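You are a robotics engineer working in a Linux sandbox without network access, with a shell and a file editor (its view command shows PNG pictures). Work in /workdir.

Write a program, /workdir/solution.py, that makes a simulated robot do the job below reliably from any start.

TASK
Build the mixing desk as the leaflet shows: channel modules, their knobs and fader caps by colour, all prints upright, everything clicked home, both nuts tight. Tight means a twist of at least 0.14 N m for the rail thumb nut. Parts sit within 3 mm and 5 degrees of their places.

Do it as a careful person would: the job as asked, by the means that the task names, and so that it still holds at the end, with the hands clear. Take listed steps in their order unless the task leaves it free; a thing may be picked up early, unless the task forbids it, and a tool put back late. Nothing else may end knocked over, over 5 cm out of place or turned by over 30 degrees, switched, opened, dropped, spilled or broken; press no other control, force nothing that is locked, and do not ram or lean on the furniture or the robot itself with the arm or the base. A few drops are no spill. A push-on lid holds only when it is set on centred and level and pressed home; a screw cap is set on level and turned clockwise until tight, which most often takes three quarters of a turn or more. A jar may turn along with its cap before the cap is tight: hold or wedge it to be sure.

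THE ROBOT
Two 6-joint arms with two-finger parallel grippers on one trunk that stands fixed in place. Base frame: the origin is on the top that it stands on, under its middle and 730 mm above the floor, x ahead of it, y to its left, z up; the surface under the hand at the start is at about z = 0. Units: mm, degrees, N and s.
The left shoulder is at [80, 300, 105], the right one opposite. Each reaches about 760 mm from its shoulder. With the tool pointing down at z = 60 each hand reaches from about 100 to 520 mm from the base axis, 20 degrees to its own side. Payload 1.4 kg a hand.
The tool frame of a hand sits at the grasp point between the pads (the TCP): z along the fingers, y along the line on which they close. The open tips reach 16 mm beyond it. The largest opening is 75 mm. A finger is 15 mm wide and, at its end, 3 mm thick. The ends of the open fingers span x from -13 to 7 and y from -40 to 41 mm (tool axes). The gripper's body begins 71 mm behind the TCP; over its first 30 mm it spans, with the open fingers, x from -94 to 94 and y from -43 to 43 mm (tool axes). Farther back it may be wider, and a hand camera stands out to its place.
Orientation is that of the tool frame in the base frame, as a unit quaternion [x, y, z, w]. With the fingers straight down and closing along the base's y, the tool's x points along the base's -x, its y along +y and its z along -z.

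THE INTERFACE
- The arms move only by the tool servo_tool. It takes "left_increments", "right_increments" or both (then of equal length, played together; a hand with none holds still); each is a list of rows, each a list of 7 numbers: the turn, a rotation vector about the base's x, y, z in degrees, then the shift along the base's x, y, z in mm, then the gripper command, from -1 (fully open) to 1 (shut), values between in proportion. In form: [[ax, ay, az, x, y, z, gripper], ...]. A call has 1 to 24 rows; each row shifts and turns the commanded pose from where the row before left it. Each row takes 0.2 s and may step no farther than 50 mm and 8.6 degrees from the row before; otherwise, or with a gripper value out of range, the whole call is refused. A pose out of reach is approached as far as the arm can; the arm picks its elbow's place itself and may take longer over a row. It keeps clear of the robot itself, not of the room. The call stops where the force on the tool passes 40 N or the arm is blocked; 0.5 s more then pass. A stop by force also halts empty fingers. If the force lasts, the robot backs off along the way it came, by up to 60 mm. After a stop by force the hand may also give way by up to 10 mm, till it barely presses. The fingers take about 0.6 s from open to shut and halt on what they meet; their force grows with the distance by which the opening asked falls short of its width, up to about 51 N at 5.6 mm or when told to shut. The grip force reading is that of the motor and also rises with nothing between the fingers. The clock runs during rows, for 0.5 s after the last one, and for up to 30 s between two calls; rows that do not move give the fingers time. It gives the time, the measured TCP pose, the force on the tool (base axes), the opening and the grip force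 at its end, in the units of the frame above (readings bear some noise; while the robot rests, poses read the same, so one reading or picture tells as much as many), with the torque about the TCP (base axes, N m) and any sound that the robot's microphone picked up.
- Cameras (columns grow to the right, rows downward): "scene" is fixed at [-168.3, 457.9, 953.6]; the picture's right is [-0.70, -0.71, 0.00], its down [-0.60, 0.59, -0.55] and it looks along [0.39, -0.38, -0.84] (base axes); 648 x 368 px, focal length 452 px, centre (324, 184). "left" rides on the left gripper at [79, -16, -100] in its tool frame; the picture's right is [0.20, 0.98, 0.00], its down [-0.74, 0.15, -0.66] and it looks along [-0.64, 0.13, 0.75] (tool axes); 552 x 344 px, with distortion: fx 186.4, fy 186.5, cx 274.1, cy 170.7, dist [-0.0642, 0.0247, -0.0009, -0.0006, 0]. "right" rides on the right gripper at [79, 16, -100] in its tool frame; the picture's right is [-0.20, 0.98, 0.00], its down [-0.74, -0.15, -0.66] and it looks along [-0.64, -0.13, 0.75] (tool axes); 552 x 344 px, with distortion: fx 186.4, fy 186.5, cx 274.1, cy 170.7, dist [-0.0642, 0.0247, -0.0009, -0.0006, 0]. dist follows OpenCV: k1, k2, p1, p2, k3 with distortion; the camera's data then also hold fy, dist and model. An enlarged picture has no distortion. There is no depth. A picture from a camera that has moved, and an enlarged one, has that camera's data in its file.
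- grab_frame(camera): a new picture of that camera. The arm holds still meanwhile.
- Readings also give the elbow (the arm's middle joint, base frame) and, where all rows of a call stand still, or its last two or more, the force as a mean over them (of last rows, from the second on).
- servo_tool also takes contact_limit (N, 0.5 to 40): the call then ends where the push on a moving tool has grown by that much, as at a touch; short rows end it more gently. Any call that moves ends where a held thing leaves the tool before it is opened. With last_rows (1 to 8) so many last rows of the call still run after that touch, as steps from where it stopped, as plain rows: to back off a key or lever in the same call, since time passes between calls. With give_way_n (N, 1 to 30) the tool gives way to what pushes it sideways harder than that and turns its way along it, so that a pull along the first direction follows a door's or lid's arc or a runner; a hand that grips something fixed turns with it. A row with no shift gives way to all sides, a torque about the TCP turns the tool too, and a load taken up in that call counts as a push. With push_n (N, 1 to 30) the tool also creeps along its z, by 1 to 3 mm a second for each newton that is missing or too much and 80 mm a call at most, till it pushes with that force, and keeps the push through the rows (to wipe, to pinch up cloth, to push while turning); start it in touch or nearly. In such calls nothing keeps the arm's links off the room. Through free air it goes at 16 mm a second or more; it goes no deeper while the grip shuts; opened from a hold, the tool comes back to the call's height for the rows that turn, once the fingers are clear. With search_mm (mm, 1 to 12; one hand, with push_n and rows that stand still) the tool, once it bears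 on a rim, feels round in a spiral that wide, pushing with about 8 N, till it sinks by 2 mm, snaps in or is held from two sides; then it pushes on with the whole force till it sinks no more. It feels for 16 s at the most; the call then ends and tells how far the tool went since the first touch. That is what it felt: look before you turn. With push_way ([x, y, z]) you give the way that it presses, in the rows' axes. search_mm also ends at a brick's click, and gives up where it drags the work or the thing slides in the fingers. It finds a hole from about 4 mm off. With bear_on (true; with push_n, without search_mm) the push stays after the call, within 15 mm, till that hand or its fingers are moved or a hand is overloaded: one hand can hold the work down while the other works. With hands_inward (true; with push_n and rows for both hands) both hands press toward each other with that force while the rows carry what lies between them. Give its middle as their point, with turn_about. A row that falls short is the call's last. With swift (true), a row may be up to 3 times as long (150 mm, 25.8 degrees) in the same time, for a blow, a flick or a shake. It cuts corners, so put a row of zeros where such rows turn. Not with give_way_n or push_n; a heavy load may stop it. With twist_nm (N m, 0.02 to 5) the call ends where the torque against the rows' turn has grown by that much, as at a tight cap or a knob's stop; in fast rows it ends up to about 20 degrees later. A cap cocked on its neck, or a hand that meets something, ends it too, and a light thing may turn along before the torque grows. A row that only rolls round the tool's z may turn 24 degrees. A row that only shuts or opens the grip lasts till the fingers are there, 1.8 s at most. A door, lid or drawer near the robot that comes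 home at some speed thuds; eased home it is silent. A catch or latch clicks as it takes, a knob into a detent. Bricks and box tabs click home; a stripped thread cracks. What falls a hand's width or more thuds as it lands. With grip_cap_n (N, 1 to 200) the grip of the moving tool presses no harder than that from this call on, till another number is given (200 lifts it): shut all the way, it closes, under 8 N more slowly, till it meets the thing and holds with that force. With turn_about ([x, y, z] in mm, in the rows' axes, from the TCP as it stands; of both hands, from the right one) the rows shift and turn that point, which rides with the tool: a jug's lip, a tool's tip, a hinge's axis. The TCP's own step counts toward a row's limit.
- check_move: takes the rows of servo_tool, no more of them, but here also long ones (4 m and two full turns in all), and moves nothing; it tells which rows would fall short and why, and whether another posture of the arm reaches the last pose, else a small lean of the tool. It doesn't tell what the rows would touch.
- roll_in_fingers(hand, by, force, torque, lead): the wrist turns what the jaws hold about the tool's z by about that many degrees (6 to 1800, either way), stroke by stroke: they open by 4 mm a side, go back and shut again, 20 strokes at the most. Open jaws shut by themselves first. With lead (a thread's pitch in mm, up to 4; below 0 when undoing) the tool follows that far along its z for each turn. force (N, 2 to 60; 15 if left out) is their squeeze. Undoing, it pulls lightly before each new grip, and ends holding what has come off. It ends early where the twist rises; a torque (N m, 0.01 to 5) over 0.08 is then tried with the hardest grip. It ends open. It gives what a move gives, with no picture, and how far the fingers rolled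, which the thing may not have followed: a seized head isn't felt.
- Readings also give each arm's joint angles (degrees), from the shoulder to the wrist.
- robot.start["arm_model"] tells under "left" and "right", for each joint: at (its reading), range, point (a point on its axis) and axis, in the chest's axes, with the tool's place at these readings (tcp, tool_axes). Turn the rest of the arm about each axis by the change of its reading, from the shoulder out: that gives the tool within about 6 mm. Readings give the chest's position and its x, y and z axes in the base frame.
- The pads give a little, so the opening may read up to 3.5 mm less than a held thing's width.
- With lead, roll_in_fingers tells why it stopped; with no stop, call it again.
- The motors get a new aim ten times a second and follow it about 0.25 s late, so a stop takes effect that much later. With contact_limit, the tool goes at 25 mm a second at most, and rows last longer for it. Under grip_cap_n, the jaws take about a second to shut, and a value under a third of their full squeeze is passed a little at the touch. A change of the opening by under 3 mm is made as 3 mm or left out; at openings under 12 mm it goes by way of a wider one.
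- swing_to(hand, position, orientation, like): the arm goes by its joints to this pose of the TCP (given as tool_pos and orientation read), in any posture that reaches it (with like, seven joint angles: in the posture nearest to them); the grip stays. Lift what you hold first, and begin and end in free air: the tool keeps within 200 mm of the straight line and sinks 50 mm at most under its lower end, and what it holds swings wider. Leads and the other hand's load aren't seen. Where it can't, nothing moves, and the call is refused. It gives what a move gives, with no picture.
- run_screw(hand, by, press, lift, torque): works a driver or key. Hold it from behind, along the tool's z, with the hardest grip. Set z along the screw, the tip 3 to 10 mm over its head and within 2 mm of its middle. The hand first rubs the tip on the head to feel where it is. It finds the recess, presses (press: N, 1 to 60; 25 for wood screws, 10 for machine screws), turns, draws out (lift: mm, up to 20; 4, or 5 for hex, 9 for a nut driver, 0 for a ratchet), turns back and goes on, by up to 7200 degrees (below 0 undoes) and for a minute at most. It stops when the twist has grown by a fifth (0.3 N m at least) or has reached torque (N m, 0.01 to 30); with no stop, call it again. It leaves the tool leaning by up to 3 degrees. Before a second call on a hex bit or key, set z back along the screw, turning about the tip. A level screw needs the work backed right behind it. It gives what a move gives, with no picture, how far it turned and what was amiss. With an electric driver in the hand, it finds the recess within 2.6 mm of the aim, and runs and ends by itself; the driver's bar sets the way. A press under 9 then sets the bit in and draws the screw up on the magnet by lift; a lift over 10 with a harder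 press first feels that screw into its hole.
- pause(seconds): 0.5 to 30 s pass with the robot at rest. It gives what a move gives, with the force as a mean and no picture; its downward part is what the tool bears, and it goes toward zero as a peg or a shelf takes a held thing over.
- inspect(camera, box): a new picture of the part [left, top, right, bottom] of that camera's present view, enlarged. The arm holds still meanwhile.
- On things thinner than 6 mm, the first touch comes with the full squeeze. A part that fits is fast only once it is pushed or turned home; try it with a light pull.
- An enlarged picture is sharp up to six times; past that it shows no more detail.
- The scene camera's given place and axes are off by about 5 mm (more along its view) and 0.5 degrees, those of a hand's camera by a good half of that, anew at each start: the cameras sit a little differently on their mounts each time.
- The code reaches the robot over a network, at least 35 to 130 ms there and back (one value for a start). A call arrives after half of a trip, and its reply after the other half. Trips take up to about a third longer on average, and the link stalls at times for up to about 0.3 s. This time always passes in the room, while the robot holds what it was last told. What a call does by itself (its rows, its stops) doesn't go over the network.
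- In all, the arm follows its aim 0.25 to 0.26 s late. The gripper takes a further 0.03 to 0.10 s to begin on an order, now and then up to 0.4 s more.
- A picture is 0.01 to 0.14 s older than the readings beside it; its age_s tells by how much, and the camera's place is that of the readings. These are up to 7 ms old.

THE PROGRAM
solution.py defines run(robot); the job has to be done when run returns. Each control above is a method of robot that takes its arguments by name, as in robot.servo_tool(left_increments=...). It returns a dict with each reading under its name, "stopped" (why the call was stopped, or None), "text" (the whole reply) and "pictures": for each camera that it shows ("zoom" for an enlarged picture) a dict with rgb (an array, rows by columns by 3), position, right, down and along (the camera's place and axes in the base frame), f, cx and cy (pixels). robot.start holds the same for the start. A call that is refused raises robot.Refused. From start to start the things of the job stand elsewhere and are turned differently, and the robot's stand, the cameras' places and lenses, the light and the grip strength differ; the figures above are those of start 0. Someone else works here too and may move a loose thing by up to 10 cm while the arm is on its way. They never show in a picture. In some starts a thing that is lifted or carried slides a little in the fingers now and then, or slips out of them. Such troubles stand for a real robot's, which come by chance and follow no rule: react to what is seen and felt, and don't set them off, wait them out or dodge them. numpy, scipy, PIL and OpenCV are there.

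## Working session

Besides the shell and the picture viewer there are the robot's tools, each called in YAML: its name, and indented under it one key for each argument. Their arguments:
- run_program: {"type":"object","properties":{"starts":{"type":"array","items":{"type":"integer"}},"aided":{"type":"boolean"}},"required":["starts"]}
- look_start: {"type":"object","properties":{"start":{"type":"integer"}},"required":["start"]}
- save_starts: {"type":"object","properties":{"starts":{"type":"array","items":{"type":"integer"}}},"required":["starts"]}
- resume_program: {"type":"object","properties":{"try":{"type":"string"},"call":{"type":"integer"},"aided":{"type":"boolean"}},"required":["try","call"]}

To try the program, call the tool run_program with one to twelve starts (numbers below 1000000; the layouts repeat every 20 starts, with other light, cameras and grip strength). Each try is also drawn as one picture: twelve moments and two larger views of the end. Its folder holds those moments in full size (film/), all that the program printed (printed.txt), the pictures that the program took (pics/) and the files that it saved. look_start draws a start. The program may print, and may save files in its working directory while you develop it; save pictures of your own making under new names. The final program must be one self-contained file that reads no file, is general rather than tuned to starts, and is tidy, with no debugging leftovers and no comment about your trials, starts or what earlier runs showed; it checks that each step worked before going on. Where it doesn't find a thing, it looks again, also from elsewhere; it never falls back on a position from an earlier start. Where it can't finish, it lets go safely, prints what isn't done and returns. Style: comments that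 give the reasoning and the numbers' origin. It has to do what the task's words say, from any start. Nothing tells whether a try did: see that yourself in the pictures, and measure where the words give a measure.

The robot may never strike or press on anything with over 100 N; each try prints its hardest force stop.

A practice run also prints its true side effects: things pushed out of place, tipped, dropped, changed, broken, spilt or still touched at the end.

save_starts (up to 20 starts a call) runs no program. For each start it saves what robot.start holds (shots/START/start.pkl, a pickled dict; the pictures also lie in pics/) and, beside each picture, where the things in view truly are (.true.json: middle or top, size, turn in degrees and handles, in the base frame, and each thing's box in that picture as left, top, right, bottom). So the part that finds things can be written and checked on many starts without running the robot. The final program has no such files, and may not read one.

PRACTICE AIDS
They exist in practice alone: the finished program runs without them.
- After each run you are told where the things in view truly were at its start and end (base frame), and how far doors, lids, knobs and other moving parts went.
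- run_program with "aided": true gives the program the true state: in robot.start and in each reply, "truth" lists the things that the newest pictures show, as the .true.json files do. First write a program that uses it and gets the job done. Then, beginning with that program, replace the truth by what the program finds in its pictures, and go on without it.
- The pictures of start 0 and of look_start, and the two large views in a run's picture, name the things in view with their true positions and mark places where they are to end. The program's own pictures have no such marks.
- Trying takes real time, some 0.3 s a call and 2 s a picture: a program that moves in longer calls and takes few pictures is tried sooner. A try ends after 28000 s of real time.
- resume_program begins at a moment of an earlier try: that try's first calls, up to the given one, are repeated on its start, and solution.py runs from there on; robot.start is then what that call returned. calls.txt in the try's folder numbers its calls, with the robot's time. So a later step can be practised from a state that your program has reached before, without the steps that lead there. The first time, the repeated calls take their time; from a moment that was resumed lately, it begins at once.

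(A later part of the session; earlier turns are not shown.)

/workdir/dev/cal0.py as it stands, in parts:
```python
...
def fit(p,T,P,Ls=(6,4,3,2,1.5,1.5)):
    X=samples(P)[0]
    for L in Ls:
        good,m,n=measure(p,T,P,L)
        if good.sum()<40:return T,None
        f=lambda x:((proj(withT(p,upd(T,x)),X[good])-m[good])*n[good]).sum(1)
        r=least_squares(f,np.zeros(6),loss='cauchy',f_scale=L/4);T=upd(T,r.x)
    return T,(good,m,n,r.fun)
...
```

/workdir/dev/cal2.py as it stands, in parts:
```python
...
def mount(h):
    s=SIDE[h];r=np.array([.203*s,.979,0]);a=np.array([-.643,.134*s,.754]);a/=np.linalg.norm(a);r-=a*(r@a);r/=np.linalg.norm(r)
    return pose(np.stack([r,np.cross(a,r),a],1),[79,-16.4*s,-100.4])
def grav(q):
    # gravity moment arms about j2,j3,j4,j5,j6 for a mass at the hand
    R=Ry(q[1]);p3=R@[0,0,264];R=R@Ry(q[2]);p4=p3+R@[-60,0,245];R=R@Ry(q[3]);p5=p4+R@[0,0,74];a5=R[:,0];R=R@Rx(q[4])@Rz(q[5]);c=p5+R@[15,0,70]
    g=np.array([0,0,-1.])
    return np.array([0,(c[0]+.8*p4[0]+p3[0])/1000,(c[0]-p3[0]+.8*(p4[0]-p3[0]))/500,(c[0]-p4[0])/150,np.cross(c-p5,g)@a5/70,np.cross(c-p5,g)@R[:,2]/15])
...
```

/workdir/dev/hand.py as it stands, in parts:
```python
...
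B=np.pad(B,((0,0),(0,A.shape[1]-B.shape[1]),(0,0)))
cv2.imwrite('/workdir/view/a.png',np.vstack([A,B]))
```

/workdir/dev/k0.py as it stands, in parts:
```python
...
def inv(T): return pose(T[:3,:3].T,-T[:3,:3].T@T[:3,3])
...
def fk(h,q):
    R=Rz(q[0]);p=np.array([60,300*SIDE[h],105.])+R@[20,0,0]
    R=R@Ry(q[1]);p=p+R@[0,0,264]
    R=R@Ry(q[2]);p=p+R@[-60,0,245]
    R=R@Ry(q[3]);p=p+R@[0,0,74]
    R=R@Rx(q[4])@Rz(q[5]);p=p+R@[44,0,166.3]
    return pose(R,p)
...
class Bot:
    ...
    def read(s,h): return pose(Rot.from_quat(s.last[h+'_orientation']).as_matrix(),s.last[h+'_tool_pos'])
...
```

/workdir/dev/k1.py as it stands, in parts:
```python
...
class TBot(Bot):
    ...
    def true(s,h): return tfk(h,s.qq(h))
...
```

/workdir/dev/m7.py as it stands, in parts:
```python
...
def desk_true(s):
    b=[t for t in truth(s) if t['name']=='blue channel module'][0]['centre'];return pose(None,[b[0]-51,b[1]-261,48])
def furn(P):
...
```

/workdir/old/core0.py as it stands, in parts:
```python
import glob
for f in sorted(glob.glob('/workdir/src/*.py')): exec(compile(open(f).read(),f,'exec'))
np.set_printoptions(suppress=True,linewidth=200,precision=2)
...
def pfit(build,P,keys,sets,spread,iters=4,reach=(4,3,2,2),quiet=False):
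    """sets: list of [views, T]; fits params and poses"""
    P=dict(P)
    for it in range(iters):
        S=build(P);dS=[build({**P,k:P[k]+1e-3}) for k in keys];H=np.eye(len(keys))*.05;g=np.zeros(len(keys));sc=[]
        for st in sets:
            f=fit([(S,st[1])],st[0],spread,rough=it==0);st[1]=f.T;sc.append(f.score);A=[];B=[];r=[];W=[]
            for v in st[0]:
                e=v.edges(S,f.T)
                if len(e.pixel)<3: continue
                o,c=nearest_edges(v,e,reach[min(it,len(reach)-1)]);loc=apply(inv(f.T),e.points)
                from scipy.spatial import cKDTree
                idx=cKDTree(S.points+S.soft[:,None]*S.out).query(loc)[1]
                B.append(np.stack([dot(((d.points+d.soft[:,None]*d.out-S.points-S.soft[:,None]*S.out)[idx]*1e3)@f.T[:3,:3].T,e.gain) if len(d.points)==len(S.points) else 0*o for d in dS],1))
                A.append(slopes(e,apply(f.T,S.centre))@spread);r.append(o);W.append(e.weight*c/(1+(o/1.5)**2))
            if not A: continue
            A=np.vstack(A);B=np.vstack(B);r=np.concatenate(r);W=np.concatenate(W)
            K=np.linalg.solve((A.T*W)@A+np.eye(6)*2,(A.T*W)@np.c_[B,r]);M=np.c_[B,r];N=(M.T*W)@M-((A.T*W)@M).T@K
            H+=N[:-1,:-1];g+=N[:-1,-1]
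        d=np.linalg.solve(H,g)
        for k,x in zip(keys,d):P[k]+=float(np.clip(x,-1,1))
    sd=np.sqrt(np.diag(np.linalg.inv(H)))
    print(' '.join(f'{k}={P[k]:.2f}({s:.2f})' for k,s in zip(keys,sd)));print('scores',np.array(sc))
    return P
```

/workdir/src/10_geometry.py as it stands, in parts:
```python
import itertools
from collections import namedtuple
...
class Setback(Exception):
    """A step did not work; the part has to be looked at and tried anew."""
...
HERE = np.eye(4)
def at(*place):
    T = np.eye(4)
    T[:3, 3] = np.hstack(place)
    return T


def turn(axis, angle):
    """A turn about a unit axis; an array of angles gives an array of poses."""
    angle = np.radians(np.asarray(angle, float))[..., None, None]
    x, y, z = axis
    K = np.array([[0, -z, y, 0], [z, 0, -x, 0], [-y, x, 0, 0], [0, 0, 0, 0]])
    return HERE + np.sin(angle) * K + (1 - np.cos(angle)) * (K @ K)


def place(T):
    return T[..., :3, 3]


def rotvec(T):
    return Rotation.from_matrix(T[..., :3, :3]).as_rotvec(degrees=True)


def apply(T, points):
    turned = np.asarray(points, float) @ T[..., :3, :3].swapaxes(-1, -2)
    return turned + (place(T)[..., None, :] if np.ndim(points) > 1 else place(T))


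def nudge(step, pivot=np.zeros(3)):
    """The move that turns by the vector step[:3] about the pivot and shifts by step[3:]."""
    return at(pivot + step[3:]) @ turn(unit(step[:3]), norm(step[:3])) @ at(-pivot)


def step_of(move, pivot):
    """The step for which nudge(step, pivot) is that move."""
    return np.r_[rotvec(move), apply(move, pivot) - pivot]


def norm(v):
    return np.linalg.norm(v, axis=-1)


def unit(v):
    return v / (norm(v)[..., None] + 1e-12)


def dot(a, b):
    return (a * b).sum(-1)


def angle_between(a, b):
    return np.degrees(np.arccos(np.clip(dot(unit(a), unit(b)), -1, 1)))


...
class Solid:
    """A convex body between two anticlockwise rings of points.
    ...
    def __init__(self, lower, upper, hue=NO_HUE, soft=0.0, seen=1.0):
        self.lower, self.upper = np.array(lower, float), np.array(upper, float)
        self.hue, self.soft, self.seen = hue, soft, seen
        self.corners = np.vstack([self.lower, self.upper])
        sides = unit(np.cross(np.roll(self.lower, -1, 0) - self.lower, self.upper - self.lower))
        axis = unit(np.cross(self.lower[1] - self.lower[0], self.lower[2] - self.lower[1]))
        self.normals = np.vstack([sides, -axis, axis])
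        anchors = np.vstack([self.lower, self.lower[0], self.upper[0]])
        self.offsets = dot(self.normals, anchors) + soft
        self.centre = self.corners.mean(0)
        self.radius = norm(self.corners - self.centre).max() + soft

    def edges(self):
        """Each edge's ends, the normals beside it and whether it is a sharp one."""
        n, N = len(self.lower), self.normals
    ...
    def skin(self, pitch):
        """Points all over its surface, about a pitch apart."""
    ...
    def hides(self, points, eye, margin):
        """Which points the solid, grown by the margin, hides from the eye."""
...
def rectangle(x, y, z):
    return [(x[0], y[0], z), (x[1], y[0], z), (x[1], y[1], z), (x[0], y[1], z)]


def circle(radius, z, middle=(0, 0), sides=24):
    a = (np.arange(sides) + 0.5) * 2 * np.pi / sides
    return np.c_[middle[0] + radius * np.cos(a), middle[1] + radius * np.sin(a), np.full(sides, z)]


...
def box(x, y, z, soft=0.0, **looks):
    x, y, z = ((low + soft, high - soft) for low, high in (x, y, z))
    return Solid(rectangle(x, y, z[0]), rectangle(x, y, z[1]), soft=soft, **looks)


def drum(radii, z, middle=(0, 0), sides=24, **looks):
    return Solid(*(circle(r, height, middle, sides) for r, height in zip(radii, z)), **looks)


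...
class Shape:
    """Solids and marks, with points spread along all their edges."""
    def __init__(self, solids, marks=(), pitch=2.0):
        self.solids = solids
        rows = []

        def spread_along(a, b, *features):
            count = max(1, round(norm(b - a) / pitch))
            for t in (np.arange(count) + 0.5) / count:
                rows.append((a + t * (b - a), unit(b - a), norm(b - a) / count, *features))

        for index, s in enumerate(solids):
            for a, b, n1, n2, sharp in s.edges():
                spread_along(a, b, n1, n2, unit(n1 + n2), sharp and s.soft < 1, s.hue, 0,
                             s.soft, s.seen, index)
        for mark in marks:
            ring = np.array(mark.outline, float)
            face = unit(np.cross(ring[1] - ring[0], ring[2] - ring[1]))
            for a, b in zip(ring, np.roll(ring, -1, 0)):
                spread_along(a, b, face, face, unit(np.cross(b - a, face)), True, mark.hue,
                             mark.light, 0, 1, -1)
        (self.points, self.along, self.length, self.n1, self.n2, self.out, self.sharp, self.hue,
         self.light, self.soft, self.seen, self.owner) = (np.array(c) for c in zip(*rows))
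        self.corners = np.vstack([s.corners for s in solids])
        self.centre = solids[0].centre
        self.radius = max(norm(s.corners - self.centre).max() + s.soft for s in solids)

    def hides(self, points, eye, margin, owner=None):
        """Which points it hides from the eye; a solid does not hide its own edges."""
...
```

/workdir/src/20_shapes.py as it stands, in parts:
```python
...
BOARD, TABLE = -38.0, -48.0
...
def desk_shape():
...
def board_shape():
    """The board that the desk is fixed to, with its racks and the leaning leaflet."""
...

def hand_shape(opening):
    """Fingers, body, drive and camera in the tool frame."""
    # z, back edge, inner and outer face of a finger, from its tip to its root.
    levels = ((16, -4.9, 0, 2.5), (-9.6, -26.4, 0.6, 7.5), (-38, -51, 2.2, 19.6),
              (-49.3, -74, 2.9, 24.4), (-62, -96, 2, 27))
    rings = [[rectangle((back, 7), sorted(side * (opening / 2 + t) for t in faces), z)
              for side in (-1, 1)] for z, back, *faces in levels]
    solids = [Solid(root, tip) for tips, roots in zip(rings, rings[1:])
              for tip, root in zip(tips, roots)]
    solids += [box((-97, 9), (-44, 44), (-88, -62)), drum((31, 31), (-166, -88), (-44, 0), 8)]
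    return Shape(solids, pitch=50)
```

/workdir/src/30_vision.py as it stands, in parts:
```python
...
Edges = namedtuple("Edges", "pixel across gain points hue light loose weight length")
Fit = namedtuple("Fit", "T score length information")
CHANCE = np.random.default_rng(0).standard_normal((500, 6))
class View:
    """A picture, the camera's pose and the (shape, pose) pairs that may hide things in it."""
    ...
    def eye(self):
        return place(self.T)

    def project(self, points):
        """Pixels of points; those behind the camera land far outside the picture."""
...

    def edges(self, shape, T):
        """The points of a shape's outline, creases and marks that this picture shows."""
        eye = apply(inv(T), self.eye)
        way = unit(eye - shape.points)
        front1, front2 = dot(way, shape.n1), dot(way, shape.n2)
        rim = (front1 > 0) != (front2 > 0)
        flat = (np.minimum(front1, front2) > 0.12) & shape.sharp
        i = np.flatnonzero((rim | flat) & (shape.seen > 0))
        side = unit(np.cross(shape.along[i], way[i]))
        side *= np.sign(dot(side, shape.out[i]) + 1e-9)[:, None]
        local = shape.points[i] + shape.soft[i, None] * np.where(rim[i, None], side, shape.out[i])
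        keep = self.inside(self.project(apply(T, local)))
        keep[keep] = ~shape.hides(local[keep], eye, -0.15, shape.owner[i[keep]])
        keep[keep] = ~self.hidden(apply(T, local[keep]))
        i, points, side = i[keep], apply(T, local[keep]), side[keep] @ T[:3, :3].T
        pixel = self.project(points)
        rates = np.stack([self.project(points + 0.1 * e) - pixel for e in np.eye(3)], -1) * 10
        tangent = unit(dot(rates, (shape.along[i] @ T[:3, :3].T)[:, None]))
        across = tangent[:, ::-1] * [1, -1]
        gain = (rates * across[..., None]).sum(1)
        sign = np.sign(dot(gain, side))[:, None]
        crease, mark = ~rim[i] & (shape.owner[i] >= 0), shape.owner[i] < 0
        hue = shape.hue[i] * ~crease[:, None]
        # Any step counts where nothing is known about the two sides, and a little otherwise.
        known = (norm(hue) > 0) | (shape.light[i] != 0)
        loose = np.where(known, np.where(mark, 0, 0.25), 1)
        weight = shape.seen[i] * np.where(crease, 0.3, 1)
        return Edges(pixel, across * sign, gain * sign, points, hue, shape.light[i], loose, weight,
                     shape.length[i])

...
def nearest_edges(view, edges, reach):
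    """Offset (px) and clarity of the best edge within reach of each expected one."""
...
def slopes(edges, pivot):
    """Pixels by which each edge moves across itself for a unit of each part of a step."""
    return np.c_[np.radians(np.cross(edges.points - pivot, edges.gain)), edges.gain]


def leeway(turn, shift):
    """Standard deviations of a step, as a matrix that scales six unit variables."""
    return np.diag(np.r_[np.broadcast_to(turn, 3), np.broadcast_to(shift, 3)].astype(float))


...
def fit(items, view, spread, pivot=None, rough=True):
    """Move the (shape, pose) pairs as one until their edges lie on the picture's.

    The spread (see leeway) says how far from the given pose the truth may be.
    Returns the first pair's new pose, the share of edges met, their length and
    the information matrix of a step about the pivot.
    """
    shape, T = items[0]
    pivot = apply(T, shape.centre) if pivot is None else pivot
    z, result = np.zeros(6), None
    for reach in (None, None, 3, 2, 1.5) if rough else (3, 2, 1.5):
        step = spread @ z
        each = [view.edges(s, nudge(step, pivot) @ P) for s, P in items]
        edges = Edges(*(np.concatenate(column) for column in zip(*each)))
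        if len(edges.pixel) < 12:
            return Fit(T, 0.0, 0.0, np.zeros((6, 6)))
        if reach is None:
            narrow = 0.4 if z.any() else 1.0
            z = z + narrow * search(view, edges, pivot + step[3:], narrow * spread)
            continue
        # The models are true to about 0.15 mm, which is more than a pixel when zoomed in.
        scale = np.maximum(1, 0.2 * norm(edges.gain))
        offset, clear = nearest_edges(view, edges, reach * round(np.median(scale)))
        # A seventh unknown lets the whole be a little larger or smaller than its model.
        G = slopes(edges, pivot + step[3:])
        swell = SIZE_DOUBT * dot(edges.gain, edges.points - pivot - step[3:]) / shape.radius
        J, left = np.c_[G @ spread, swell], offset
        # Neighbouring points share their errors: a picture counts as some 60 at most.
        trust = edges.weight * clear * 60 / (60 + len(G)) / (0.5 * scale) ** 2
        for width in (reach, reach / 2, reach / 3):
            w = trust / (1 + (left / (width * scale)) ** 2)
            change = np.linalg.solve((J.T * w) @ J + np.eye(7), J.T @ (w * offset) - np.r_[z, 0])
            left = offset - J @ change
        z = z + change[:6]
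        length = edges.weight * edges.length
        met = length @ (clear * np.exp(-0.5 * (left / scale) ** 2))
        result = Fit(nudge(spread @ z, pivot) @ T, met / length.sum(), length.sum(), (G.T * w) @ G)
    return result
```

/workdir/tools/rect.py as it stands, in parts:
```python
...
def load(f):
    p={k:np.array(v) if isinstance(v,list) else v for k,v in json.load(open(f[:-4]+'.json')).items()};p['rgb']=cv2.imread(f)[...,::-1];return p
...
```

```bash
cd /workdir && sed -i 's/^import itertools$/import functools\nimport itertools/' src/10_geometry.py && python3 - <<'E'
s=open('/workdir/src/20_shapes.py').read()
i=s.index("def hand_shape")
s=s[:i].rstrip()+"\n"
open('/workdir/src/20_shapes.py','w').write(s)
E
cat > src/35_room.py <<'E'


# --------------------------------------------------------------------------
# What is in the way
# --------------------------------------------------------------------------

class Room:
    """The height of everything on the table, as a map of 2 mm cells."""

    CELL, CORNER, CELLS = 2.0, np.array([-520.0, -900.0]), np.array([450, 900])
    # The map is also kept with everything grown sideways by so many cells.
    GROWTH = np.array([0, 1, 2, 4, 7, 12, 20, 28, 36])

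    def __init__(self, items, under=None):
        self.height = under.height.copy() if under else np.full(self.CELLS, TABLE, np.float32)
        for shape, T in items:
            for solid in shape.solids:
                self.add(solid, T)

    def cells(self, points):
        index = np.rint((points[..., :2] - self.CORNER) / self.CELL).astype(int)
        return tuple(np.moveaxis(np.clip(index, 0, self.CELLS - 1), -1, 0))

    def add(self, solid, T):
        corners = apply(T, solid.corners)
        rows, columns = (np.arange(index[0], index[1] + 1) for index in
                         self.cells(np.array([corners.min(0) - 4, corners.max(0) + 4])))
        normals = solid.normals @ T[:3, :3].T
        # Half a cell is added sideways, so that thin things fall on one.
        offsets = solid.offsets + normals @ place(T) + norm(normals[:, :2]) * self.CELL / 2
        x, y = self.CORNER[0] + self.CELL * rows, self.CORNER[1] + self.CELL * columns
        rise = np.where(abs(normals[:, 2]) < 1e-6, 1e-6, normals[:, 2])
        z = (offsets - x[:, None, None] * normals[:, 0] - y[:, None] * normals[:, 1]) / rise
        top, bottom = z[..., rise > 0].min(-1), z[..., rise < 0].max(-1)
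        window = np.ix_(rows, columns)
        self.height[window] = np.maximum(self.height[window], np.where(top > bottom, top, TABLE))

    def height_at(self, points):
        return self.height[self.cells(points)]

    @functools.cached_property
    def grown(self):
        maps = [self.height]
        for by in np.diff(self.GROWTH):
            disc = cv2.getStructuringElement(cv2.MORPH_ELLIPSE, (2 * by + 1, 2 * by + 1))
            maps.append(cv2.dilate(maps[-1], disc))
        return np.stack(maps, -1)

    def gaps(self, points, radii):
        """The clearance of balls. Heights are known better than places and count double."""
        above = (points[..., 2] - radii).astype(np.float32)[..., None]
        beside = ((self.GROWTH + 0.5) * self.CELL - radii[:, None]).astype(np.float32)
        return np.minimum(2 * (above - self.grown[self.cells(points)]), beside).max(-1)

    def shows(self, points, eyes):
        """Whether nothing stands between points and eyes, but for the first 20 mm."""
        way = eyes - points
        ray = np.linspace(points + 20 * unit(way), points + 0.8 * way, 40)
        return (ray[..., 2] > self.height_at(ray)).all(0)
E
cat > src/40_arm.py <<'E'


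# --------------------------------------------------------------------------
# The arms
# --------------------------------------------------------------------------

# Axes, links and ranges as in robot.start["arm_model"]. The joints are waist,
# shoulder, elbow, wrist pitch, wrist side tilt and roll.
AXES = (Z, Y, Y, Y, X, Z)
LINKS = (at(20, 0, 0), at(0, 0, 264), at(-60, 0, 245), at(0, 0, 74), HERE, at(44, 0, 166.3))
LOWEST, HIGHEST = np.array([[-148, -88, 16, -88, -88, -118], [148, 118, 175, 88, 88, 118]])
SHOULDER = np.eye(6)[1]
WIDEST, TIP = 75.0, 16.0
# What the readings miss, as standard deviations: the joints' zeros, their sag
# under the hand's weight, the pose of the arm's foot and the camera's mount.
ERRORS = np.array([0.1, 2, 2, 3, 3, 3] + [0.3] * 6 + [1, 1, 4, 30, 30, 12] + [0.5] * 3 + [2.5] * 3)
# What even the calibrated readings miss: backlash and the links' bending.
PLAY = leeway(0.12, 0.5)


def chain(q):
    """The frames of shoulder, elbow, wrist, knuckle (twice) and tool, from the arm's foot."""
    links = (turn(axis, q[..., i]) @ LINKS[i] for i, axis in enumerate(AXES))
    return list(itertools.accumulate(links, np.matmul))


def solve(T):
    """The joint angles for tool poses given from the arm's foot; nan where there are none."""
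    knuckle = apply(T, -place(LINKS[5]))
    waist = np.arctan2(knuckle[..., 1], knuckle[..., 0])
    M = turn(Z, -np.degrees(waist)) @ T
    pitch = np.arctan2(M[..., 0, 2], M[..., 2, 2]) % (2 * np.pi)
    out, up = norm(knuckle[..., :2]) - 20 - 74 * np.sin(pitch), knuckle[..., 2] - 74 * np.cos(pitch)
    upper, fore = 264, np.hypot(245, 60)
    with np.errstate(invalid="ignore"):
        bend = np.arccos((out ** 2 + up ** 2 - upper ** 2 - fore ** 2) / (2 * upper * fore))
    shoulder = np.arctan2(out, up) - np.arctan2(fore * np.sin(bend), upper + fore * np.cos(bend))
    elbow = bend + np.arctan2(60, 245)
    side, roll = np.arcsin(np.clip(-M[..., 1, 2], -1, 1)), np.arctan2(M[..., 1, 0], M[..., 1, 1])
    return np.degrees(np.stack([waist, shoulder, elbow, pitch - shoulder - elbow, side, roll], -1))


def spare_range(q):
    """Degrees to the nearest end of a joint's range; negative out of reach."""
    return np.nan_to_num(np.minimum(q - LOWEST, HIGHEST - q).min(-1), nan=-99)


def loads(q):
    """The lever of the hand's weight about each joint, as a share of a long one."""
    frames = chain(q)
    mass = apply(frames[5], (-29, 0, -96))
    levers = [dot(np.cross(Z, mass - place(F)), F[..., :3, :3] @ axis)
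              for F, axis in zip([HERE] + frames, AXES)]
    return np.stack(levers, -1) / (1, 400, 300, 150, 70, 15)


@functools.cache
def hand_shape(opening):
    """Fingers, body and drive in the tool frame."""
    # z, back edge, inner and outer face of a finger, from its tip to its root.
    levels = ((TIP, -4.9, 0, 2.5), (-9.6, -26.4, 0.6, 7.5), (-38, -51, 2.2, 19.6),
              (-49.3, -74, 2.9, 24.4), (-62, -96, 2, 27))
    rings = [[rectangle((back, 7), sorted(side * (opening / 2 + t) for t in faces), z)
              for side in (-1, 1)] for z, back, *faces in levels]
    solids = [Solid(root, tip) for tips, roots in zip(rings, rings[1:])
              for tip, root in zip(tips, roots)]
    solids += [box((-97, 9), (-44, 44), (-88, -62)), drum((31, 31), (-166, -88), (-44, 0), 8)]
    return Shape(solids, pitch=50)


def balls(points, radius):
    return np.c_[points, np.full(len(points), radius)]


@functools.cache
def hand_balls(opening, sign):
    """The hand as rows of x, y, z and radius, densest at the fingertips."""
    solids = hand_shape(opening).solids
    camera = np.array([87, -18 * sign, -110])
    return np.vstack([balls(s.skin(4), 0) for s in solids[:2]]
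                     + [balls(s.skin(12), 2) for s in solids[2:4]]
                     + [balls(s.skin(20), 7) for s in solids[4:]]
                     + [balls(np.linspace((-20, 0, -130), camera, 6), 14), balls([camera], 24)])


def camera_pose(picture):
    axes = np.c_[picture["right"], picture["down"], picture["along"]]
    return at(picture["position"]) @ nudge(np.r_[rotvec(axes), 0, 0, 0])


class Arm:
    """One arm: its readings, its calibration against the desk and its moves.

    Joint angles are always readings or commands; poses are always true ones.
    """

    def __init__(self, robot, name):
        self.robot, self.name, self.sign = robot, name, 1 if name == "left" else -1
        self.foot = self.stand = at(60, 300 * self.sign, 105)
        self.errors, self.doubt, self.sightings = np.zeros(24), np.diag(ERRORS), []
        self.note(robot.start)
        self.aim, self.span, self.load = self.q, WIDEST, np.zeros((0, 4))
        self.lens = robot.start["pictures"][name]
        self.mount = inv(self.foot @ chain(self.q)[5]) @ camera_pose(self.lens)

    def note(self, reply):
        def reading(what):
            return np.array(reply[f"{self.name}_{what}"], float)

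        j, mirror = reading("joint angles"), -self.sign
        q = np.array([mirror * j[0], j[1], j[3], j[4], mirror * (j[5] - 90), mirror * j[6]])
        # The tool's place is given more finely than the angles are.
        T = chain(q)[5]
        finer = solve(at(reading("tool_pos") - place(self.foot @ T)) @ T)
        self.q = finer if abs(finer - q).max() < 0.5 else q
        self.opening = float(reading("opening"))
        self.force = reading("mean force" if f"{self.name}_mean force" in reply else "ft_force")
        self.heard = [line for line in reply["text"].splitlines() if line.startswith("heard")]

    # Where the arm truly is

    def base(self, errors):
        return nudge(errors[12:18], place(self.stand)) @ self.stand

    def frames(self, q, errors=None):
        e = self.errors if errors is None else errors
        base = self.base(e)
        return [base @ F for F in chain(q + e[:6] + e[6:12] * loads(q))]

    def camera(self, q, errors=None):
        e = self.errors if errors is None else errors
        return self.frames(q, e)[5] @ self.mount @ nudge(e[18:])

    def joints(self, T):
        q = solve(inv(self.base(self.errors)) @ T) - self.errors[:6]
        return q - self.errors[6:12] * loads(q)

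    @property
    def tool(self):
        return self.frames(self.q)[5]

    def misses(self, q, seen, errors):
        """The steps by which desks seen from the camera lie off the true one, and their
        slopes against the errors."""
        def steps(e):
            desk = self.camera(q, e) @ seen
            return np.concatenate([rotvec(desk), place(desk)], -1)

        now = steps(errors)
        return now, np.stack([steps(errors + 0.01 * e) - now for e in np.eye(24)], -1) * 100

    def spread(self):
        """How far the desk may seem to lie off its place in a picture taken now."""
        J = self.misses(self.q, inv(self.camera(self.q)), self.errors)[1] @ self.doubt
        return np.linalg.cholesky(J @ J.T + 4 * PLAY ** 2)

    def learn(self, view, desk):
        """Add a fit of the desk and estimate the errors anew from all fits so far."""
        scatter = inv(desk.information + 1e-4 * np.eye(6)) + PLAY ** 2
        self.sightings.append((self.q, inv(view.T) @ desk.T, inv(np.linalg.cholesky(scatter))))
        q, seen, whiten = (np.array(column) for column in zip(*self.sightings))
        trust = np.ones(len(q))
        for _ in range(3):
            miss, slope = self.misses(q, seen, self.errors)
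            J = (whiten @ slope * trust[:, None, None]).reshape(-1, 24) * ERRORS
            miss = dot(whiten, miss[:, None])
            doubt = inv(J.T @ J + np.eye(24))
            change = -doubt @ (J.T @ (miss * trust[:, None]).ravel() + self.errors / ERRORS)
            self.errors = self.errors + ERRORS * change
            # A fit that disagrees with the rest by over four deviations counts less.
            left = miss + (whiten @ slope) @ (ERRORS * change)
            trust = 1 / np.sqrt(1 + dot(left, left) / 16)
        self.doubt = ERRORS[:, None] * np.linalg.cholesky(doubt)

    # Pictures

    def look(self, blockers, point=None, radius=0.0):
        """The whole view, or as large a one as shows a ball about the point."""
        T = self.camera(self.q)
        blockers = [*blockers, (hand_shape(round(self.opening + 1)), self.tool)]
        view = View(self.lens, T)
        half = view.size / 2
        zoom = 1 if point is None else half[1] * norm(point - view.eye) / view.focal[1] / radius
        if zoom < 1.1:
            return View(self.robot.grab_frame(camera=self.name)["pictures"][self.name], T, blockers)
        half = half / min(zoom, 6)
        middle = np.clip(view.project(point), half, view.size - half)
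        reply = self.robot.inspect(camera=self.name, box=[*map(float, middle - half),
                                                          *map(float, middle + half)])
        return View(reply["pictures"]["zoom"], T, blockers)

    # Moves

    def clearance(self, room, q, hand):
        """The least gap between the room and the forearm or the balls that ride on the tool."""
        frames = self.frames(q)
        elbow, wrist, knuckle = (place(F) for F in frames[1:4])
        links = np.concatenate([np.linspace(elbow, wrist, 7, axis=-2),
                                np.linspace(wrist, knuckle, 3, axis=-2)], -2)
        points = np.concatenate([apply(frames[5], hand[:, :3]), links], -2)
        return room.gaps(points, np.r_[hand[:, 3], np.full(10, 42)]).min(-1)

    def play(self, path, rest=1, **options):
        """Command a list of joint angles row by row, then so many rows of rest."""
        path = np.vstack([self.aim, *path, *[path[-1]] * rest])
        T = chain(path)[5]
        rows = np.c_[rotvec(T[1:] @ inv(T[:-1])), np.diff(place(T), axis=0),
                     np.full(len(T) - 1, 1 - 2 * self.span / WIDEST)].round(4)
        for first in range(0, len(rows), 24):
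            reply = self.robot.servo_tool(
                **{f"{self.name}_increments": rows[first:first + 24].tolist()}, **options)
            self.note(reply)
            if reply["stopped"]:
                self.aim = self.q
                raise Setback(f"the {self.name} arm was stopped: {reply['stopped']}")
        self.aim = path[-1]

    def glide(self, T, pace=10, gain=1.0, **options):
        """Move the tool straight to a pose nearby, by so many mm a row.

        The command moves by what is left to go, so that repeated calls take up
        the few mm by which the joints' friction holds the tool back.
        """
        now = self.tool
        step = gain * step_of(T @ inv(now), place(now))
        count = int(1 + max(norm(step[:3]) / 6, norm(step[3:]) / pace))
        line = [nudge(step * k / count, place(now)) @ now for k in range(count + 1)]
        q = self.joints(np.array(line))
        path = self.aim + q[1:] - q[0]
        if spare_range(path).min() < -1.5:
            raise Setback(f"the {self.name} arm cannot reach")
        self.play(path, **options)

    def settle(self, T, tolerance):
        for _ in range(4):
            if norm(place(self.tool) - place(T)) > tolerance:
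                self.glide(T, gain=0.9)

    def grip(self, span):
        self.span = float(np.clip(span, 0, WIDEST))
        self.play([self.aim])

    def follow(self, corners):
        """Go through joint angles in free air, at 175 mm a second."""
        self.play(stepped([self.aim, *corners], 35, 7.5)[1:])
        # At rest the joints stand about where they are commanded. Leaning towards
        # their readings mends what is not known of the command after a stop.
        self.aim = (self.aim + self.q) / 2

    def travel(self, room, goal):
        """Go to the joint angles, raising the shoulder as far as it takes to stay clear."""
        hand = np.vstack([hand_balls(round(max(self.opening, self.span)), self.sign), self.load])
        ends = np.array([self.aim, goal])
        tucked = np.c_[ends[:, 0], np.tile(TUCKED[1:], (2, 1))]
        routes = [ends - np.outer(lifts, SHOULDER) for lifts in
                  sorted(itertools.product((0, 5, 12, 22), repeat=2), key=sum)]
        routes += [np.insert(routes[k], 1, via - 20 * SHOULDER, 0)
                   for k in (4, -1) for via in (tucked.mean(0), tucked)]
        tight = self.clearance(room, ends, hand)
        best = (-np.inf, None)
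        for route in routes:
            path = stepped([ends[0], *route, goal], 10, 4)
            tips = place(chain(path)[5])
            # 24 mm allow for corners cut at speed; near its ends a way may be as tight as they are.
            need = np.minimum(24, (tight - 3 + 0.25 * norm(tips[:, None] - tips[[0, -1]])).min(1))
            spare = (self.clearance(room, path, hand) - need).min()
            if spare_range(path).min() >= min(spare_range(ends).min(), 0) and spare > best[0]:
                best = (spare, route)
            if best[0] >= 0:
                break
        if best[0] < -12:
            raise Setback(f"the {self.name} arm finds no clear way")
        self.follow([*best[1], goal])


# Drawn in, with the fingers down and as high as the wrist then allows.
TUCKED = np.array([0.0, 0, 92, 85, 0, 0])


def stepped(corners, shift, angle):
    """A path through joint angles with steps of the tool of at most so many mm and degrees."""
    path = [corners[0]]
    for a, b in zip(corners, corners[1:]):
        T = chain(np.linspace(a, b, 13))[5]
        steps = 12 * max(norm(np.diff(place(T), axis=0)).max() / shift,
                         norm(rotvec(T[1:] @ inv(T[:-1]))).max() / angle)
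        path += list(np.linspace(a, b, int(np.ceil(steps - 1e-6)) + 1)[1:])
    return np.array(path + [corners[-1]] * (len(path) == 1))
E
cat > dev/core.py <<'E'
import glob,pickle,time,sys,json,os
for f in sorted(glob.glob('/workdir/src/*.py')): exec(compile(open(f).read(),f,'exec'))
np.set_printoptions(suppress=True,linewidth=200,precision=2)
cv2.setNumThreads(1)
def draw(view,items,scale=1,im=None,col=(0,255,0)):
    if im is None: im=cv2.resize(np.clip(view.rgb[...,::-1],0,255).astype(np.uint8),None,fx=scale,fy=scale,interpolation=cv2.INTER_CUBIC)
    for shape,T in items:
        e=view.edges(shape,T)
        for p,w in zip(e.pixel,e.weight):
            u=(p+.5)*scale-.5;cv2.circle(im,(int(u[0]*16),int(u[1]*16)),12,col if w>.5 else (255,0,255),-1,cv2.LINE_AA,4)
    return im
def crop(im,view,shape,T,scale,pad=15,size=None):
    uv=view.project(apply(T,shape.corners))*scale;a=np.maximum(uv.min(0)-pad,0).astype(int);b=np.minimum(uv.max(0)+pad,im.shape[1::-1]).astype(int)
    return im[a[1]:b[1],a[0]:b[0]]
def label(im,t):
    im=np.ascontiguousarray(im);cv2.putText(im,t,(3,12),0,.42,(0,0,0),3);cv2.putText(im,t,(3,12),0,.42,(255,255,255),1);return im
def sheet(ims,cols,out='/workdir/view/a.png',cell=None):
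    ims=[i for i in ims if i.size]
    if cell: ims=[cv2.resize(i,None,fx=min(cell[0]/i.shape[1],cell[1]/i.shape[0]),fy=min(cell[0]/i.shape[1],cell[1]/i.shape[0]),interpolation=cv2.INTER_AREA) for i in ims]
    h=max(i.shape[0] for i in ims);w=max(i.shape[1] for i in ims);M=np.zeros(((len(ims)+cols-1)//cols*h,cols*w,3),np.uint8)
    for k,i in enumerate(ims): r,c=divmod(k,cols);M[r*h:r*h+i.shape[0],c*w:c*w+i.shape[1]]=i
    cv2.imwrite(out,M)
def truth(s):
    out={}
    for f in glob.glob(f'/workdir/shots/{s%20}/pics/*.true.json'):
        for t in json.load(open(f))['things']: out[(t['name'],tuple(t['centre']))]=t
    return list(out.values())
def desk_true(s):
    b=[t for t in truth(s) if t['name']=='blue channel module'][0]['centre'];return at(b[0]-51,b[1]-261,48)
def pfit(build,P,keys,sets,spread,iters=4,reach=(4,3,2,2),quiet=False):
    """sets: list of [view, T]; fits params and poses"""
    from scipy.spatial import cKDTree
    P=dict(P)
    for it in range(iters):
        S=build(P);dS=[build({**P,k:P[k]+1e-3}) for k in keys];H=np.eye(len(keys))*.05;g=np.zeros(len(keys));sc=[]
        for st in sets:
            v=st[0];f=fit([(S,st[1])],v,spread,rough=it==0);sc.append(f.score)
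            e=v.edges(S,f.T)
            if len(e.pixel)<3: continue
            o,c=nearest_edges(v,e,reach[min(it,len(reach)-1)]);loc=apply(inv(f.T),e.points)
            idx=cKDTree(S.points+S.soft[:,None]*S.out).query(loc)[1]
            B=np.stack([dot(((d.points+d.soft[:,None]*d.out-S.points-S.soft[:,None]*S.out)[idx]*1e3)@f.T[:3,:3].T,e.gain) if len(d.points)==len(S.points) else 0*o for d in dS],1)
            A=slopes(e,apply(f.T,S.centre))@spread;r=o;W=e.weight*c/(1+(o/1.5)**2)
            K=np.linalg.solve((A.T*W)@A+np.eye(6)*2,(A.T*W)@np.c_[B,r]);M=np.c_[B,r];N=(M.T*W)@M-((A.T*W)@M).T@K
            H+=N[:-1,:-1];g+=N[:-1,-1];st[1]=f.T
        d=np.linalg.solve(H,g)
        for k,x in zip(keys,d):P[k]+=float(np.clip(x,-1,1))
    sd=np.sqrt(np.diag(np.linalg.inv(H)))
    if not quiet: print(' '.join(f'{k}={P[k]:.2f}({s:.2f})' for k,s in zip(keys,sd)));print('scores',np.array(sc))
    return P
E
python3 - <<'E'
import sys;sys.path.insert(0,'/workdir/dev')
from core import *
import k0
q=np.array([10,20,80,70,15,30.]);print(abs(at(60,300,105)@chain(q)[5]-k0.fk('left',q)).max(),solve(chain(q)[5]),loads(q))
import cal2;print(cal2.grav(q))
print(len(hand_balls(40,1)))
t=time.time();R=Room([(desk_shape(),HERE),(board_shape(),HERE)]);print(time.time()-t);R.grown;print(time.time()-t)
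class Rb: start=pickle.load(open('/workdir/shots/3/start.pkl','rb'))
a=Arm(Rb,'left');print(a.mount,a.q,a.spread())
Q=np.tile(q,(500,1));t=time.time();print(a.clearance(R,Q,hand_balls(40,1))[:2],time.time()-t)
print(Rb.start['arm_model']['left'])
E
```

```text
5.551115123125783e-17 [10. 20. 80. 70. 15. 30.] [ 0.    0.89  0.88  0.08 -0.15  0.13]
[ 0.    0.72  0.93  0.08 -0.15  0.13]
495
0.07551360130310059
0.11108994483947754
[[   0.2    -0.74   -0.64   79.25]
 [   0.98    0.15    0.13  -16.85]
 [   0.     -0.66    0.75 -100.56]
 [   0.      0.      0.      1.  ]] [-0.27 25.09 72.3  82.8   0.2  -0.27] [[  3.21   0.     0.     0.     0.     0.  ]
 [  0.01   4.29   0.     0.     0.     0.  ]
 [  0.     0.01   5.03   0.     0.     0.  ]
 [ -0.06 -21.65  26.21  31.39   0.     0.  ]
 [ 15.47  -0.05 -17.42   0.    34.31   0.  ]
 [-16.57  21.25   0.02  -2.87  -0.04  17.1 ]]
[31. 31.] 0.05060100555419922
{'at': [0.28, 24.99, 0.0, 72.46, 82.66, 89.79, 0.35], 'range': [[-148.0, 173.0], [-88.0, 118.0], [0.0, 0.0], [2.0, 175.0], [-88.0, 88.0], [2.0, 178.0], [-118.0, 118.0]], 'point': [[60.0, 300.0, -40.9], [80.0, 299.9, 0.0], [80.0, 299.9, 0.0], [191.5, 299.3, 239.3], [442.2, 298.1, 267.1], [481.6, 298.0, 193.0], [442.0, 298.0, 157.8]], 'axis': [[0.0, 0.0, -1.0], [0.0049, 1.0, 0.0], [0.0, 0.0, 0.0], [0.0049, 1.0, 0.0], [0.0049, 1.0, 0.0], [1.0, -0.0049, -0.0019], [0.0019, 0.0036, 1.0]], 'slides': [False, False, False, False, False, False, False], 'tcp': [397.8, 297.5, 26.8], 'tool_axes': [[-1.0, -0.0012, 0.0019], [-0.0013, 1.0, -0.0036], [-0.0019, -0.0036, -1.0]]}
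```

```bash
cd /workdir && python3 - <<'E'
s=open('/workdir/src/10_geometry.py').read()
s=s.replace("        self.solids = solids\n        rows = []","        self.solids, self.marks = solids, marks\n        rows = []")
s=s.replace("""        self.centre = self.corners.mean(0)
        self.radius = norm(self.corners - self.centre).max() + soft

    def edges""","""        self.centre = self.corners.mean(0)
        self.radius = norm(self.corners - self.centre).max() + soft
        self.hull = self.skin(max(self.radius / 8, 3))

    def edges""")
open('/workdir/src/10_geometry.py','w').write(s)
s=open('/workdir/src/30_vision.py').read()
s=s.replace('"T score length information"','"T score length information covariance"')
s=s.replace("return Fit(T, 0.0, 0.0, np.zeros((6, 6)))","return Fit(T, 0.0, 0.0, np.zeros((6, 6)), spread @ spread.T)")
s=s.replace("""            change = np.linalg.solve((J.T * w) @ J + np.eye(7), J.T @ (w * offset) - np.r_[z, 0])
""","""            doubt = inv((J.T * w) @ J + np.eye(7))
            change = doubt @ (J.T @ (w * offset) - np.r_[z, 0])
""")
s=s.replace("""met / length.sum(), length.sum(), (G.T * w) @ G)""","""met / length.sum(), length.sum(),
                     (G.T * w) @ G, spread @ doubt[:6, :6] @ spread.T)""")
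s=s.replace("""    Returns the first pair's new pose, the share of edges met, their length and
    the information matrix of a step about the pivot.""","""    Returns the first pair's new pose, the share of edges met, their length and,
    for a step about the pivot, the picture's information and the covariance left.""")
s=s.replace("""    def edges(self, shape, T):
        \"\"\"The points of""","""    def covered(self, solids):
        \"\"\"A mask of the pixels that (solid, pose) pairs take up.\"\"\"
        mask = np.zeros(self.size[::-1], np.uint8)
        for solid, T in solids:
            points = apply(T, solid.hull)
            points = points[angle_between(points - self.eye, self.T[:3, 2]) < 80]
            if len(points):
                cv2.fillConvexPoly(mask, cv2.convexHull(self.project(points).astype(np.int32)), 1)
        return mask

    def edges(self, shape, T):
        \"\"\"The points of""")
open('/workdir/src/30_vision.py','w').write(s)
s=open('/workdir/src/40_arm.py').read()
s=s.replace("""        blockers = [*blockers, (hand_shape(round(self.opening + 1)), self.tool)]
""","""        frames = self.frames(self.q)
        blockers = [*blockers, (UPPER_ARM, frames[1]),
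                    (hand_shape(round(self.opening + 1)), frames[5])]
""")
s=s.replace("""WIDEST, TIP = 75.0, 16.0
""","""# Drawn in, with the fingers down and as high as the wrist then allows.
TUCKED = np.array([0.0, 0, 92, 85, 0, 0])
WIDEST, TIP = 75.0, 16.0
UPPER_ARM = Shape([box((-50, 50), (-50, 50), (-300, 50))], pitch=400)
""")
s=s.replace("""# Drawn in, with the fingers down and as high as the wrist then allows.
TUCKED = np.array([0.0, 0, 92, 85, 0, 0])


def stepped""","def stepped")
open('/workdir/src/40_arm.py','w').write(s)
E
cat > src/50_bench.py <<'E'


# --------------------------------------------------------------------------
# The work place: finding the desk, calibrating against it, choosing views
# --------------------------------------------------------------------------

DESK, FURNITURE = desk_shape(), board_shape()
WALL = Shape([box((344, 400), (-900, 900), (TABLE, 700))], pitch=2000)
# From an arm's foot: its plate and waist, and what it takes up when it is parked.
PEDESTAL = Shape([box((-36, 42), (-104, 104), (-115, -97)), drum((52, 52), (-115, 45), sides=12)],
                 pitch=400)
PARKED = Shape([box((-60, 340), (-60, 60), (-115, 380))], pitch=800)
PARKING = 70
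# From the base frame: the mast between the arms.
MAST = Shape([drum((58, 58), (-10, 40), sides=12), drum((46, 46), (40, 90), sides=12),
              drum((32, 32), (90, 700), sides=12)], pitch=800)


def spot_desk(view, top):
    """A rough pose of the desk, whose top lies at about that height.

    The picture is laid flat and matched with the light marks on the desk. An
    uncalibrated camera is off by some degrees, so its lean is searched too.
    """
    cell, half = 2.5, 180
    bright = np.clip(view.rgb.max(-1), 0, 255).astype(np.uint8)
    marks = np.clip(bright - cv2.medianBlur(bright, 21).astype(np.float32), 0, 60)
    grid = cell * np.moveaxis(np.mgrid[-half:half, -half:half, :1][..., 0], 0, -1)
    ahead = view.eye + 200 * view.T[:3, 2]
    patterns = {}
    for yaw in range(-20, 21, 4):
        pattern = np.zeros((104, 124), np.float32)
        for mark in (m for m in DESK.marks if m.light >= 0):
            ring = apply(turn(Z, yaw), mark.outline)[:, 1::-1] / cell + (62, 52)
            cv2.fillPoly(pattern, [np.rint(16 * ring).astype(np.int32)], 0.6 + 0.4 * mark.light,
                         shift=4)
        patterns[yaw] = cv2.GaussianBlur(pattern, (0, 0), 1.2)
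    guesses = []
    for pitch, roll, rise in itertools.product((-3.5, 0, 3.5), (-3.5, 0, 3.5), (-14, 0, 14)):
        plane = nudge(np.array([pitch, roll, 0, 0, 0, rise]), view.eye) @ at(ahead[:2], top)
        pixels = view.project(apply(plane, grid)).astype(np.float32)
        flat = cv2.GaussianBlur(cv2.remap(marks, pixels, None, cv2.INTER_LINEAR), (0, 0), 0.8)
        for yaw, pattern in patterns.items():
            _, match, _, (column, row) = cv2.minMaxLoc(
                cv2.matchTemplate(flat, pattern, cv2.TM_CCOEFF_NORMED))
            guesses.append((match, plane @ at(grid[row + 52, column + 62]) @ turn(Z, yaw)))
    guesses.sort(key=lambda guess: -guess[0])
    fits = [fit([(DESK, T)], view, leeway(2, 6)) for _, T in guesses[:3]]
    return fit([(DESK, max(fits, key=merit).T)], view, leeway(1.5, 4), np.zeros(3))


def merit(found):
    """Edges met speak for a fit, edges missed against it."""
    return (found.score - 0.35) * found.length


def good_desk(found):
    return found.score > 0.5 and found.length > 700


def lookouts():
    """Joint angles that hold the hand, pointing more or less down, above all parts."""
    low, high = np.array([[-115, -25, 35, 45, -35, -112], [115, 55, 130, 85, 35, 112]])
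    q = np.random.default_rng(0).uniform(low, high, (60000, 6))
    T = chain(q)[5]
    return q[(abs(T[:, 2, 3] - 95) < 55) & (T[:, 2, 2] < -0.72) & (norm(T[:, :2, 3]) > 130)][:6000]


class Bench:
    """The two arms and all that is known to stand around them."""

    def __init__(self, robot, parts):
        self.arms = [Arm(robot, "left"), Arm(robot, "right")]
        self.parts, self.lookouts = parts, lookouts()
        self.chance = np.random.default_rng(1)
        self.fixtures, self.floor = [], None

    def other(self, arm):
        return self.arms[arm is self.arms[0]]

    def furnish(self):
        feet = [arm.base(arm.errors) for arm in self.arms]
        mast = at((place(feet[0]) - place(feet[1])) / 2) @ feet[1]
        mast[:3, :3] = self.arms[0].stand[:3, :3]
        self.fixtures = [(DESK, HERE), (FURNITURE, HERE), (WALL, HERE),
                         (MAST, mast @ at(-60, 0, -105)), *((PEDESTAL, F) for F in feet)]
        self.floor = Room(self.fixtures)

    def placed(self, but=None):
        return [(p.shape, p.T) for p in self.parts if p.T is not None and p is not but]

    def things(self, but=None):
        return self.fixtures + self.placed(but)

    def room(self, arm, but=None):
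        """What an arm has to keep clear of while the other is parked."""
        other = self.other(arm)
        parked = other.base(other.errors) @ turn(Z, PARKING * other.sign)
        return Room([*self.placed(but), (PARKED, parked)], self.floor)

    def parking(self, arm):
        return np.r_[PARKING * arm.sign, TUCKED[1:]]

    def park(self, arm):
        if abs(arm.q - self.parking(arm)).max() > 3:
            arm.travel(self.room(arm), self.parking(arm))

    def go(self, arm, goal, but=None):
        self.park(self.other(arm))
        arm.travel(self.room(arm, but), goal)

    def viewpoint(self, arm, point, wish, distance, but=None):
        """The cheapest lookout that shows a point from about that far, and its cost.

        wish gives a further cost for joint angles and the places of the camera.
        """
        q = self.lookouts
        C = arm.camera(q)
        local = apply(inv(C), point)
        slope = abs(local[:, :2] / np.maximum(local[:, 2:], 1) - (0, -0.1)) / (1.0, 0.6)
        steep = angle_between(place(C) - point, Z)
        cost = (slope.max(1) ** 2 + (steep / 35) ** 2 + ((norm(local) - distance) / 70) ** 2
                + abs(q - arm.q).max(1) / 150 + wish(q, place(C)) + 99 * (slope.max(1) > 1))
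        best = np.argsort(cost)[:300]
        room, hand = self.room(arm, but), hand_balls(round(arm.span), arm.sign)
        above = np.r_[point[:2], max(point[2], room.height_at(point)) + 3]
        hidden = hand_shape(round(arm.span)).hides(
            apply(arm.mount, local[best]), place(arm.mount), 10)
        fine = ~hidden & room.shows(above, place(C[best]))
        fine &= arm.clearance(room, q[best], hand) > 30
        return (cost[best][fine][0], q[best][fine][0]) if fine.any() else (np.inf, None)

    def find_desk(self):
        """Swing the drawn-in arms about until one sees the desk; from then on all is placed
        from it. Nothing is known yet of what stands where, so the hands go up first."""
        for arm in self.arms:
            arm.follow([arm.aim - 8 * SHOULDER, np.r_[arm.aim[0], TUCKED[1:]]])
        for waist, arm in itertools.product((-35, 0, -60, 30), self.arms):
            arm.follow([np.r_[waist * arm.sign, TUCKED[1:]]])
            desk = spot_desk(arm.look([]), -TABLE)
            arm.follow([self.parking(arm)])
            if good_desk(desk):
                yaw = rotvec(desk.T)[2]
                for each in self.arms:
                    each.stand = inv(at(place(desk.T)[:2], -TABLE) @ turn(Z, yaw)) @ each.foot
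                return self.furnish()
        raise Setback("the desk is not to be seen")

    def calibrate(self, arm):
        """Look at the desk in postures that differ as much as they can."""
        def novelty(q, eyes):
            apart = [norm((q - known) / (40, 25, 25, 25, 20, 60)) for known, *_ in arm.sightings]
            return -1.5 * np.min(apart, 0) if apart else self.chance.uniform(0, 1, len(q))

        for _ in range(16):
            _, q = self.viewpoint(arm, np.zeros(3), novelty, 260)
            if q is None:
                break
            self.go(arm, q)
            view = arm.look(self.placed(), np.zeros(3), 150)
            desk = (fit([(DESK, HERE)], view, arm.spread(), np.zeros(3)) if arm.sightings
                    else spot_desk(view, 0))
            if arm.sightings and not good_desk(desk):
                desk = spot_desk(view, 0)
            if good_desk(desk):
                # Once more from close by, so that the first guess does not pull on it.
                arm.learn(view, fit([(DESK, desk.T)], view, leeway(1, 3), np.zeros(3), False))
            if len(arm.sightings) >= 8:
                return self.furnish()
        raise Setback(f"the {arm.name} arm could not be calibrated")
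E
cat > dev/hook.py <<'E'
"""dev layer: logs pictures with their model poses"""
import core,pickle,time,os
from core import *
T0=time.time()
LOG=open('log.txt','a',buffering=1)
def log(*a): print(f'[{time.time()-T0:5.0f} c{Proxy.n}]',*a,file=LOG)
class Proxy:
    n=0
    def __init__(s,r): s._r=r;s.start=r.start;s.Refused=r.Refused;s.last=r.start
    def __getattr__(s,k):
        f=getattr(s._r,k)
        def g(**kw):
            r=f(**kw);Proxy.n+=1
            if 'left_tool_pos' in r: s.last=r
            if r.get('stopped'): log('STOPPED',r['stopped'])
            for l in r['text'].splitlines():
                if l.startswith('heard'): log(l)
            return r
        return g
os.makedirs('v',exist_ok=True)
_init=View.__init__
def init(s,picture,T,blockers=()): _init(s,picture,T,blockers);s.picture=picture
View.__init__=init
_look=Arm.look
def look(s,*a,**k):
    v=_look(s,*a,**k);v.n=Proxy.n
    pickle.dump(dict(pic={k:x for k,x in v.picture.items() if k!='rgb'},T=v.T,q=s.q,arm=s.name,opening=s.opening,errors=s.errors,stand=s.stand,mount=s.mount,frames=s.frames(s.q)),open(f'v/{v.n:04d}.pkl','wb'))
    return v
Arm.look=look
E
cat > dev/load.py <<'E'
from core import *
def load(run,n,blockers=()):
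    d=pickle.load(open(f'/workdir/runs/{run}/v/{n:04d}.pkl','rb'));f=[x for x in glob.glob(f'/workdir/runs/{run}/pics/{n:03d}_*.png')][0]
    p=dict(d['pic'],rgb=cv2.imread(f)[...,::-1]);v=View(p,d['T'],[*blockers,(UPPER_ARM,d['frames'][1]),(hand_shape(round(d['opening']+1)),d['frames'][5])]);v.d=d;v.n=n;return v
def numbers(run): return sorted(int(os.path.basename(f)[:4]) for f in glob.glob(f'/workdir/runs/{run}/v/*.pkl'))
E
cat > solution.py <<'E'
import sys;sys.path.insert(0,'/workdir/dev')
from hook import *
_learn=Arm.learn
def learn(s,v,d):
    _learn(s,v,d);log(s.name,v.n,'desk',round(d.score,2),round(d.length),step_of(d.T,np.zeros(3)),'q',s.q.round())
Arm.learn=learn
def run(robot):
    b=Bench(Proxy(robot),[])
    b.find_desk();log('stand',place(b.arms[0].stand))
    for a in b.arms:
        b.calibrate(a);log(a.errors,'\n',norm(a.doubt))
        for p in ([-180,0],[-150,300*a.sign],[60,280*a.sign],[-150,200*a.sign]):
            p=np.r_[p,BOARD];c,q=b.viewpoint(a,p,lambda q,e:0,260)
            if q is not None: b.go(a,q);v=a.look(b.things());log('wide',v.n,c)
    pickle.dump([(a.errors,a.stand,a.sightings) for a in b.arms],open('cal.pkl','wb'))
    print('ok',round(time.time()-T0),round(time.process_time()))
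E
python3 - <<'E'
import sys;sys.path.insert(0,'/workdir/dev')
t=__import__('time').time()
from core import *
print(time.time()-t,len(lookouts()))
class Rb: start=pickle.load(open('/workdir/shots/3/start.pkl','rb'))
a=Arm(Rb,'right');v=View(Rb.start['pictures']['right'],a.camera(a.q));t=time.time();f=spot_desk(v,48);print(f[:3],time.time()-t)
b=Bench(Rb,[])
for a in b.arms:a.stand=inv(desk_true(3))@a.foot
t=time.time();b.furnish();print(time.time()-t);print(b.viewpoint(a,np.zeros(3),lambda q,e:0,260),time.time()-t)
E
```

```text
0.29657435417175293 6000
(array([[   0.99,    0.14,   -0.06,  180.95],
       [  -0.14,    0.99,    0.06, -113.35],
       [   0.07,   -0.05,    1.  ,   14.44],
       [   0.  ,    0.  ,    0.  ,    1.  ]]), 0.0, 0.0) 0.6031877994537354
0.007154226303100586
(np.float64(0.8165212658807008), array([ 11.4 ,  10.94,  92.48,  56.35, -31.71,  57.75])) 0.06854104995727539
```

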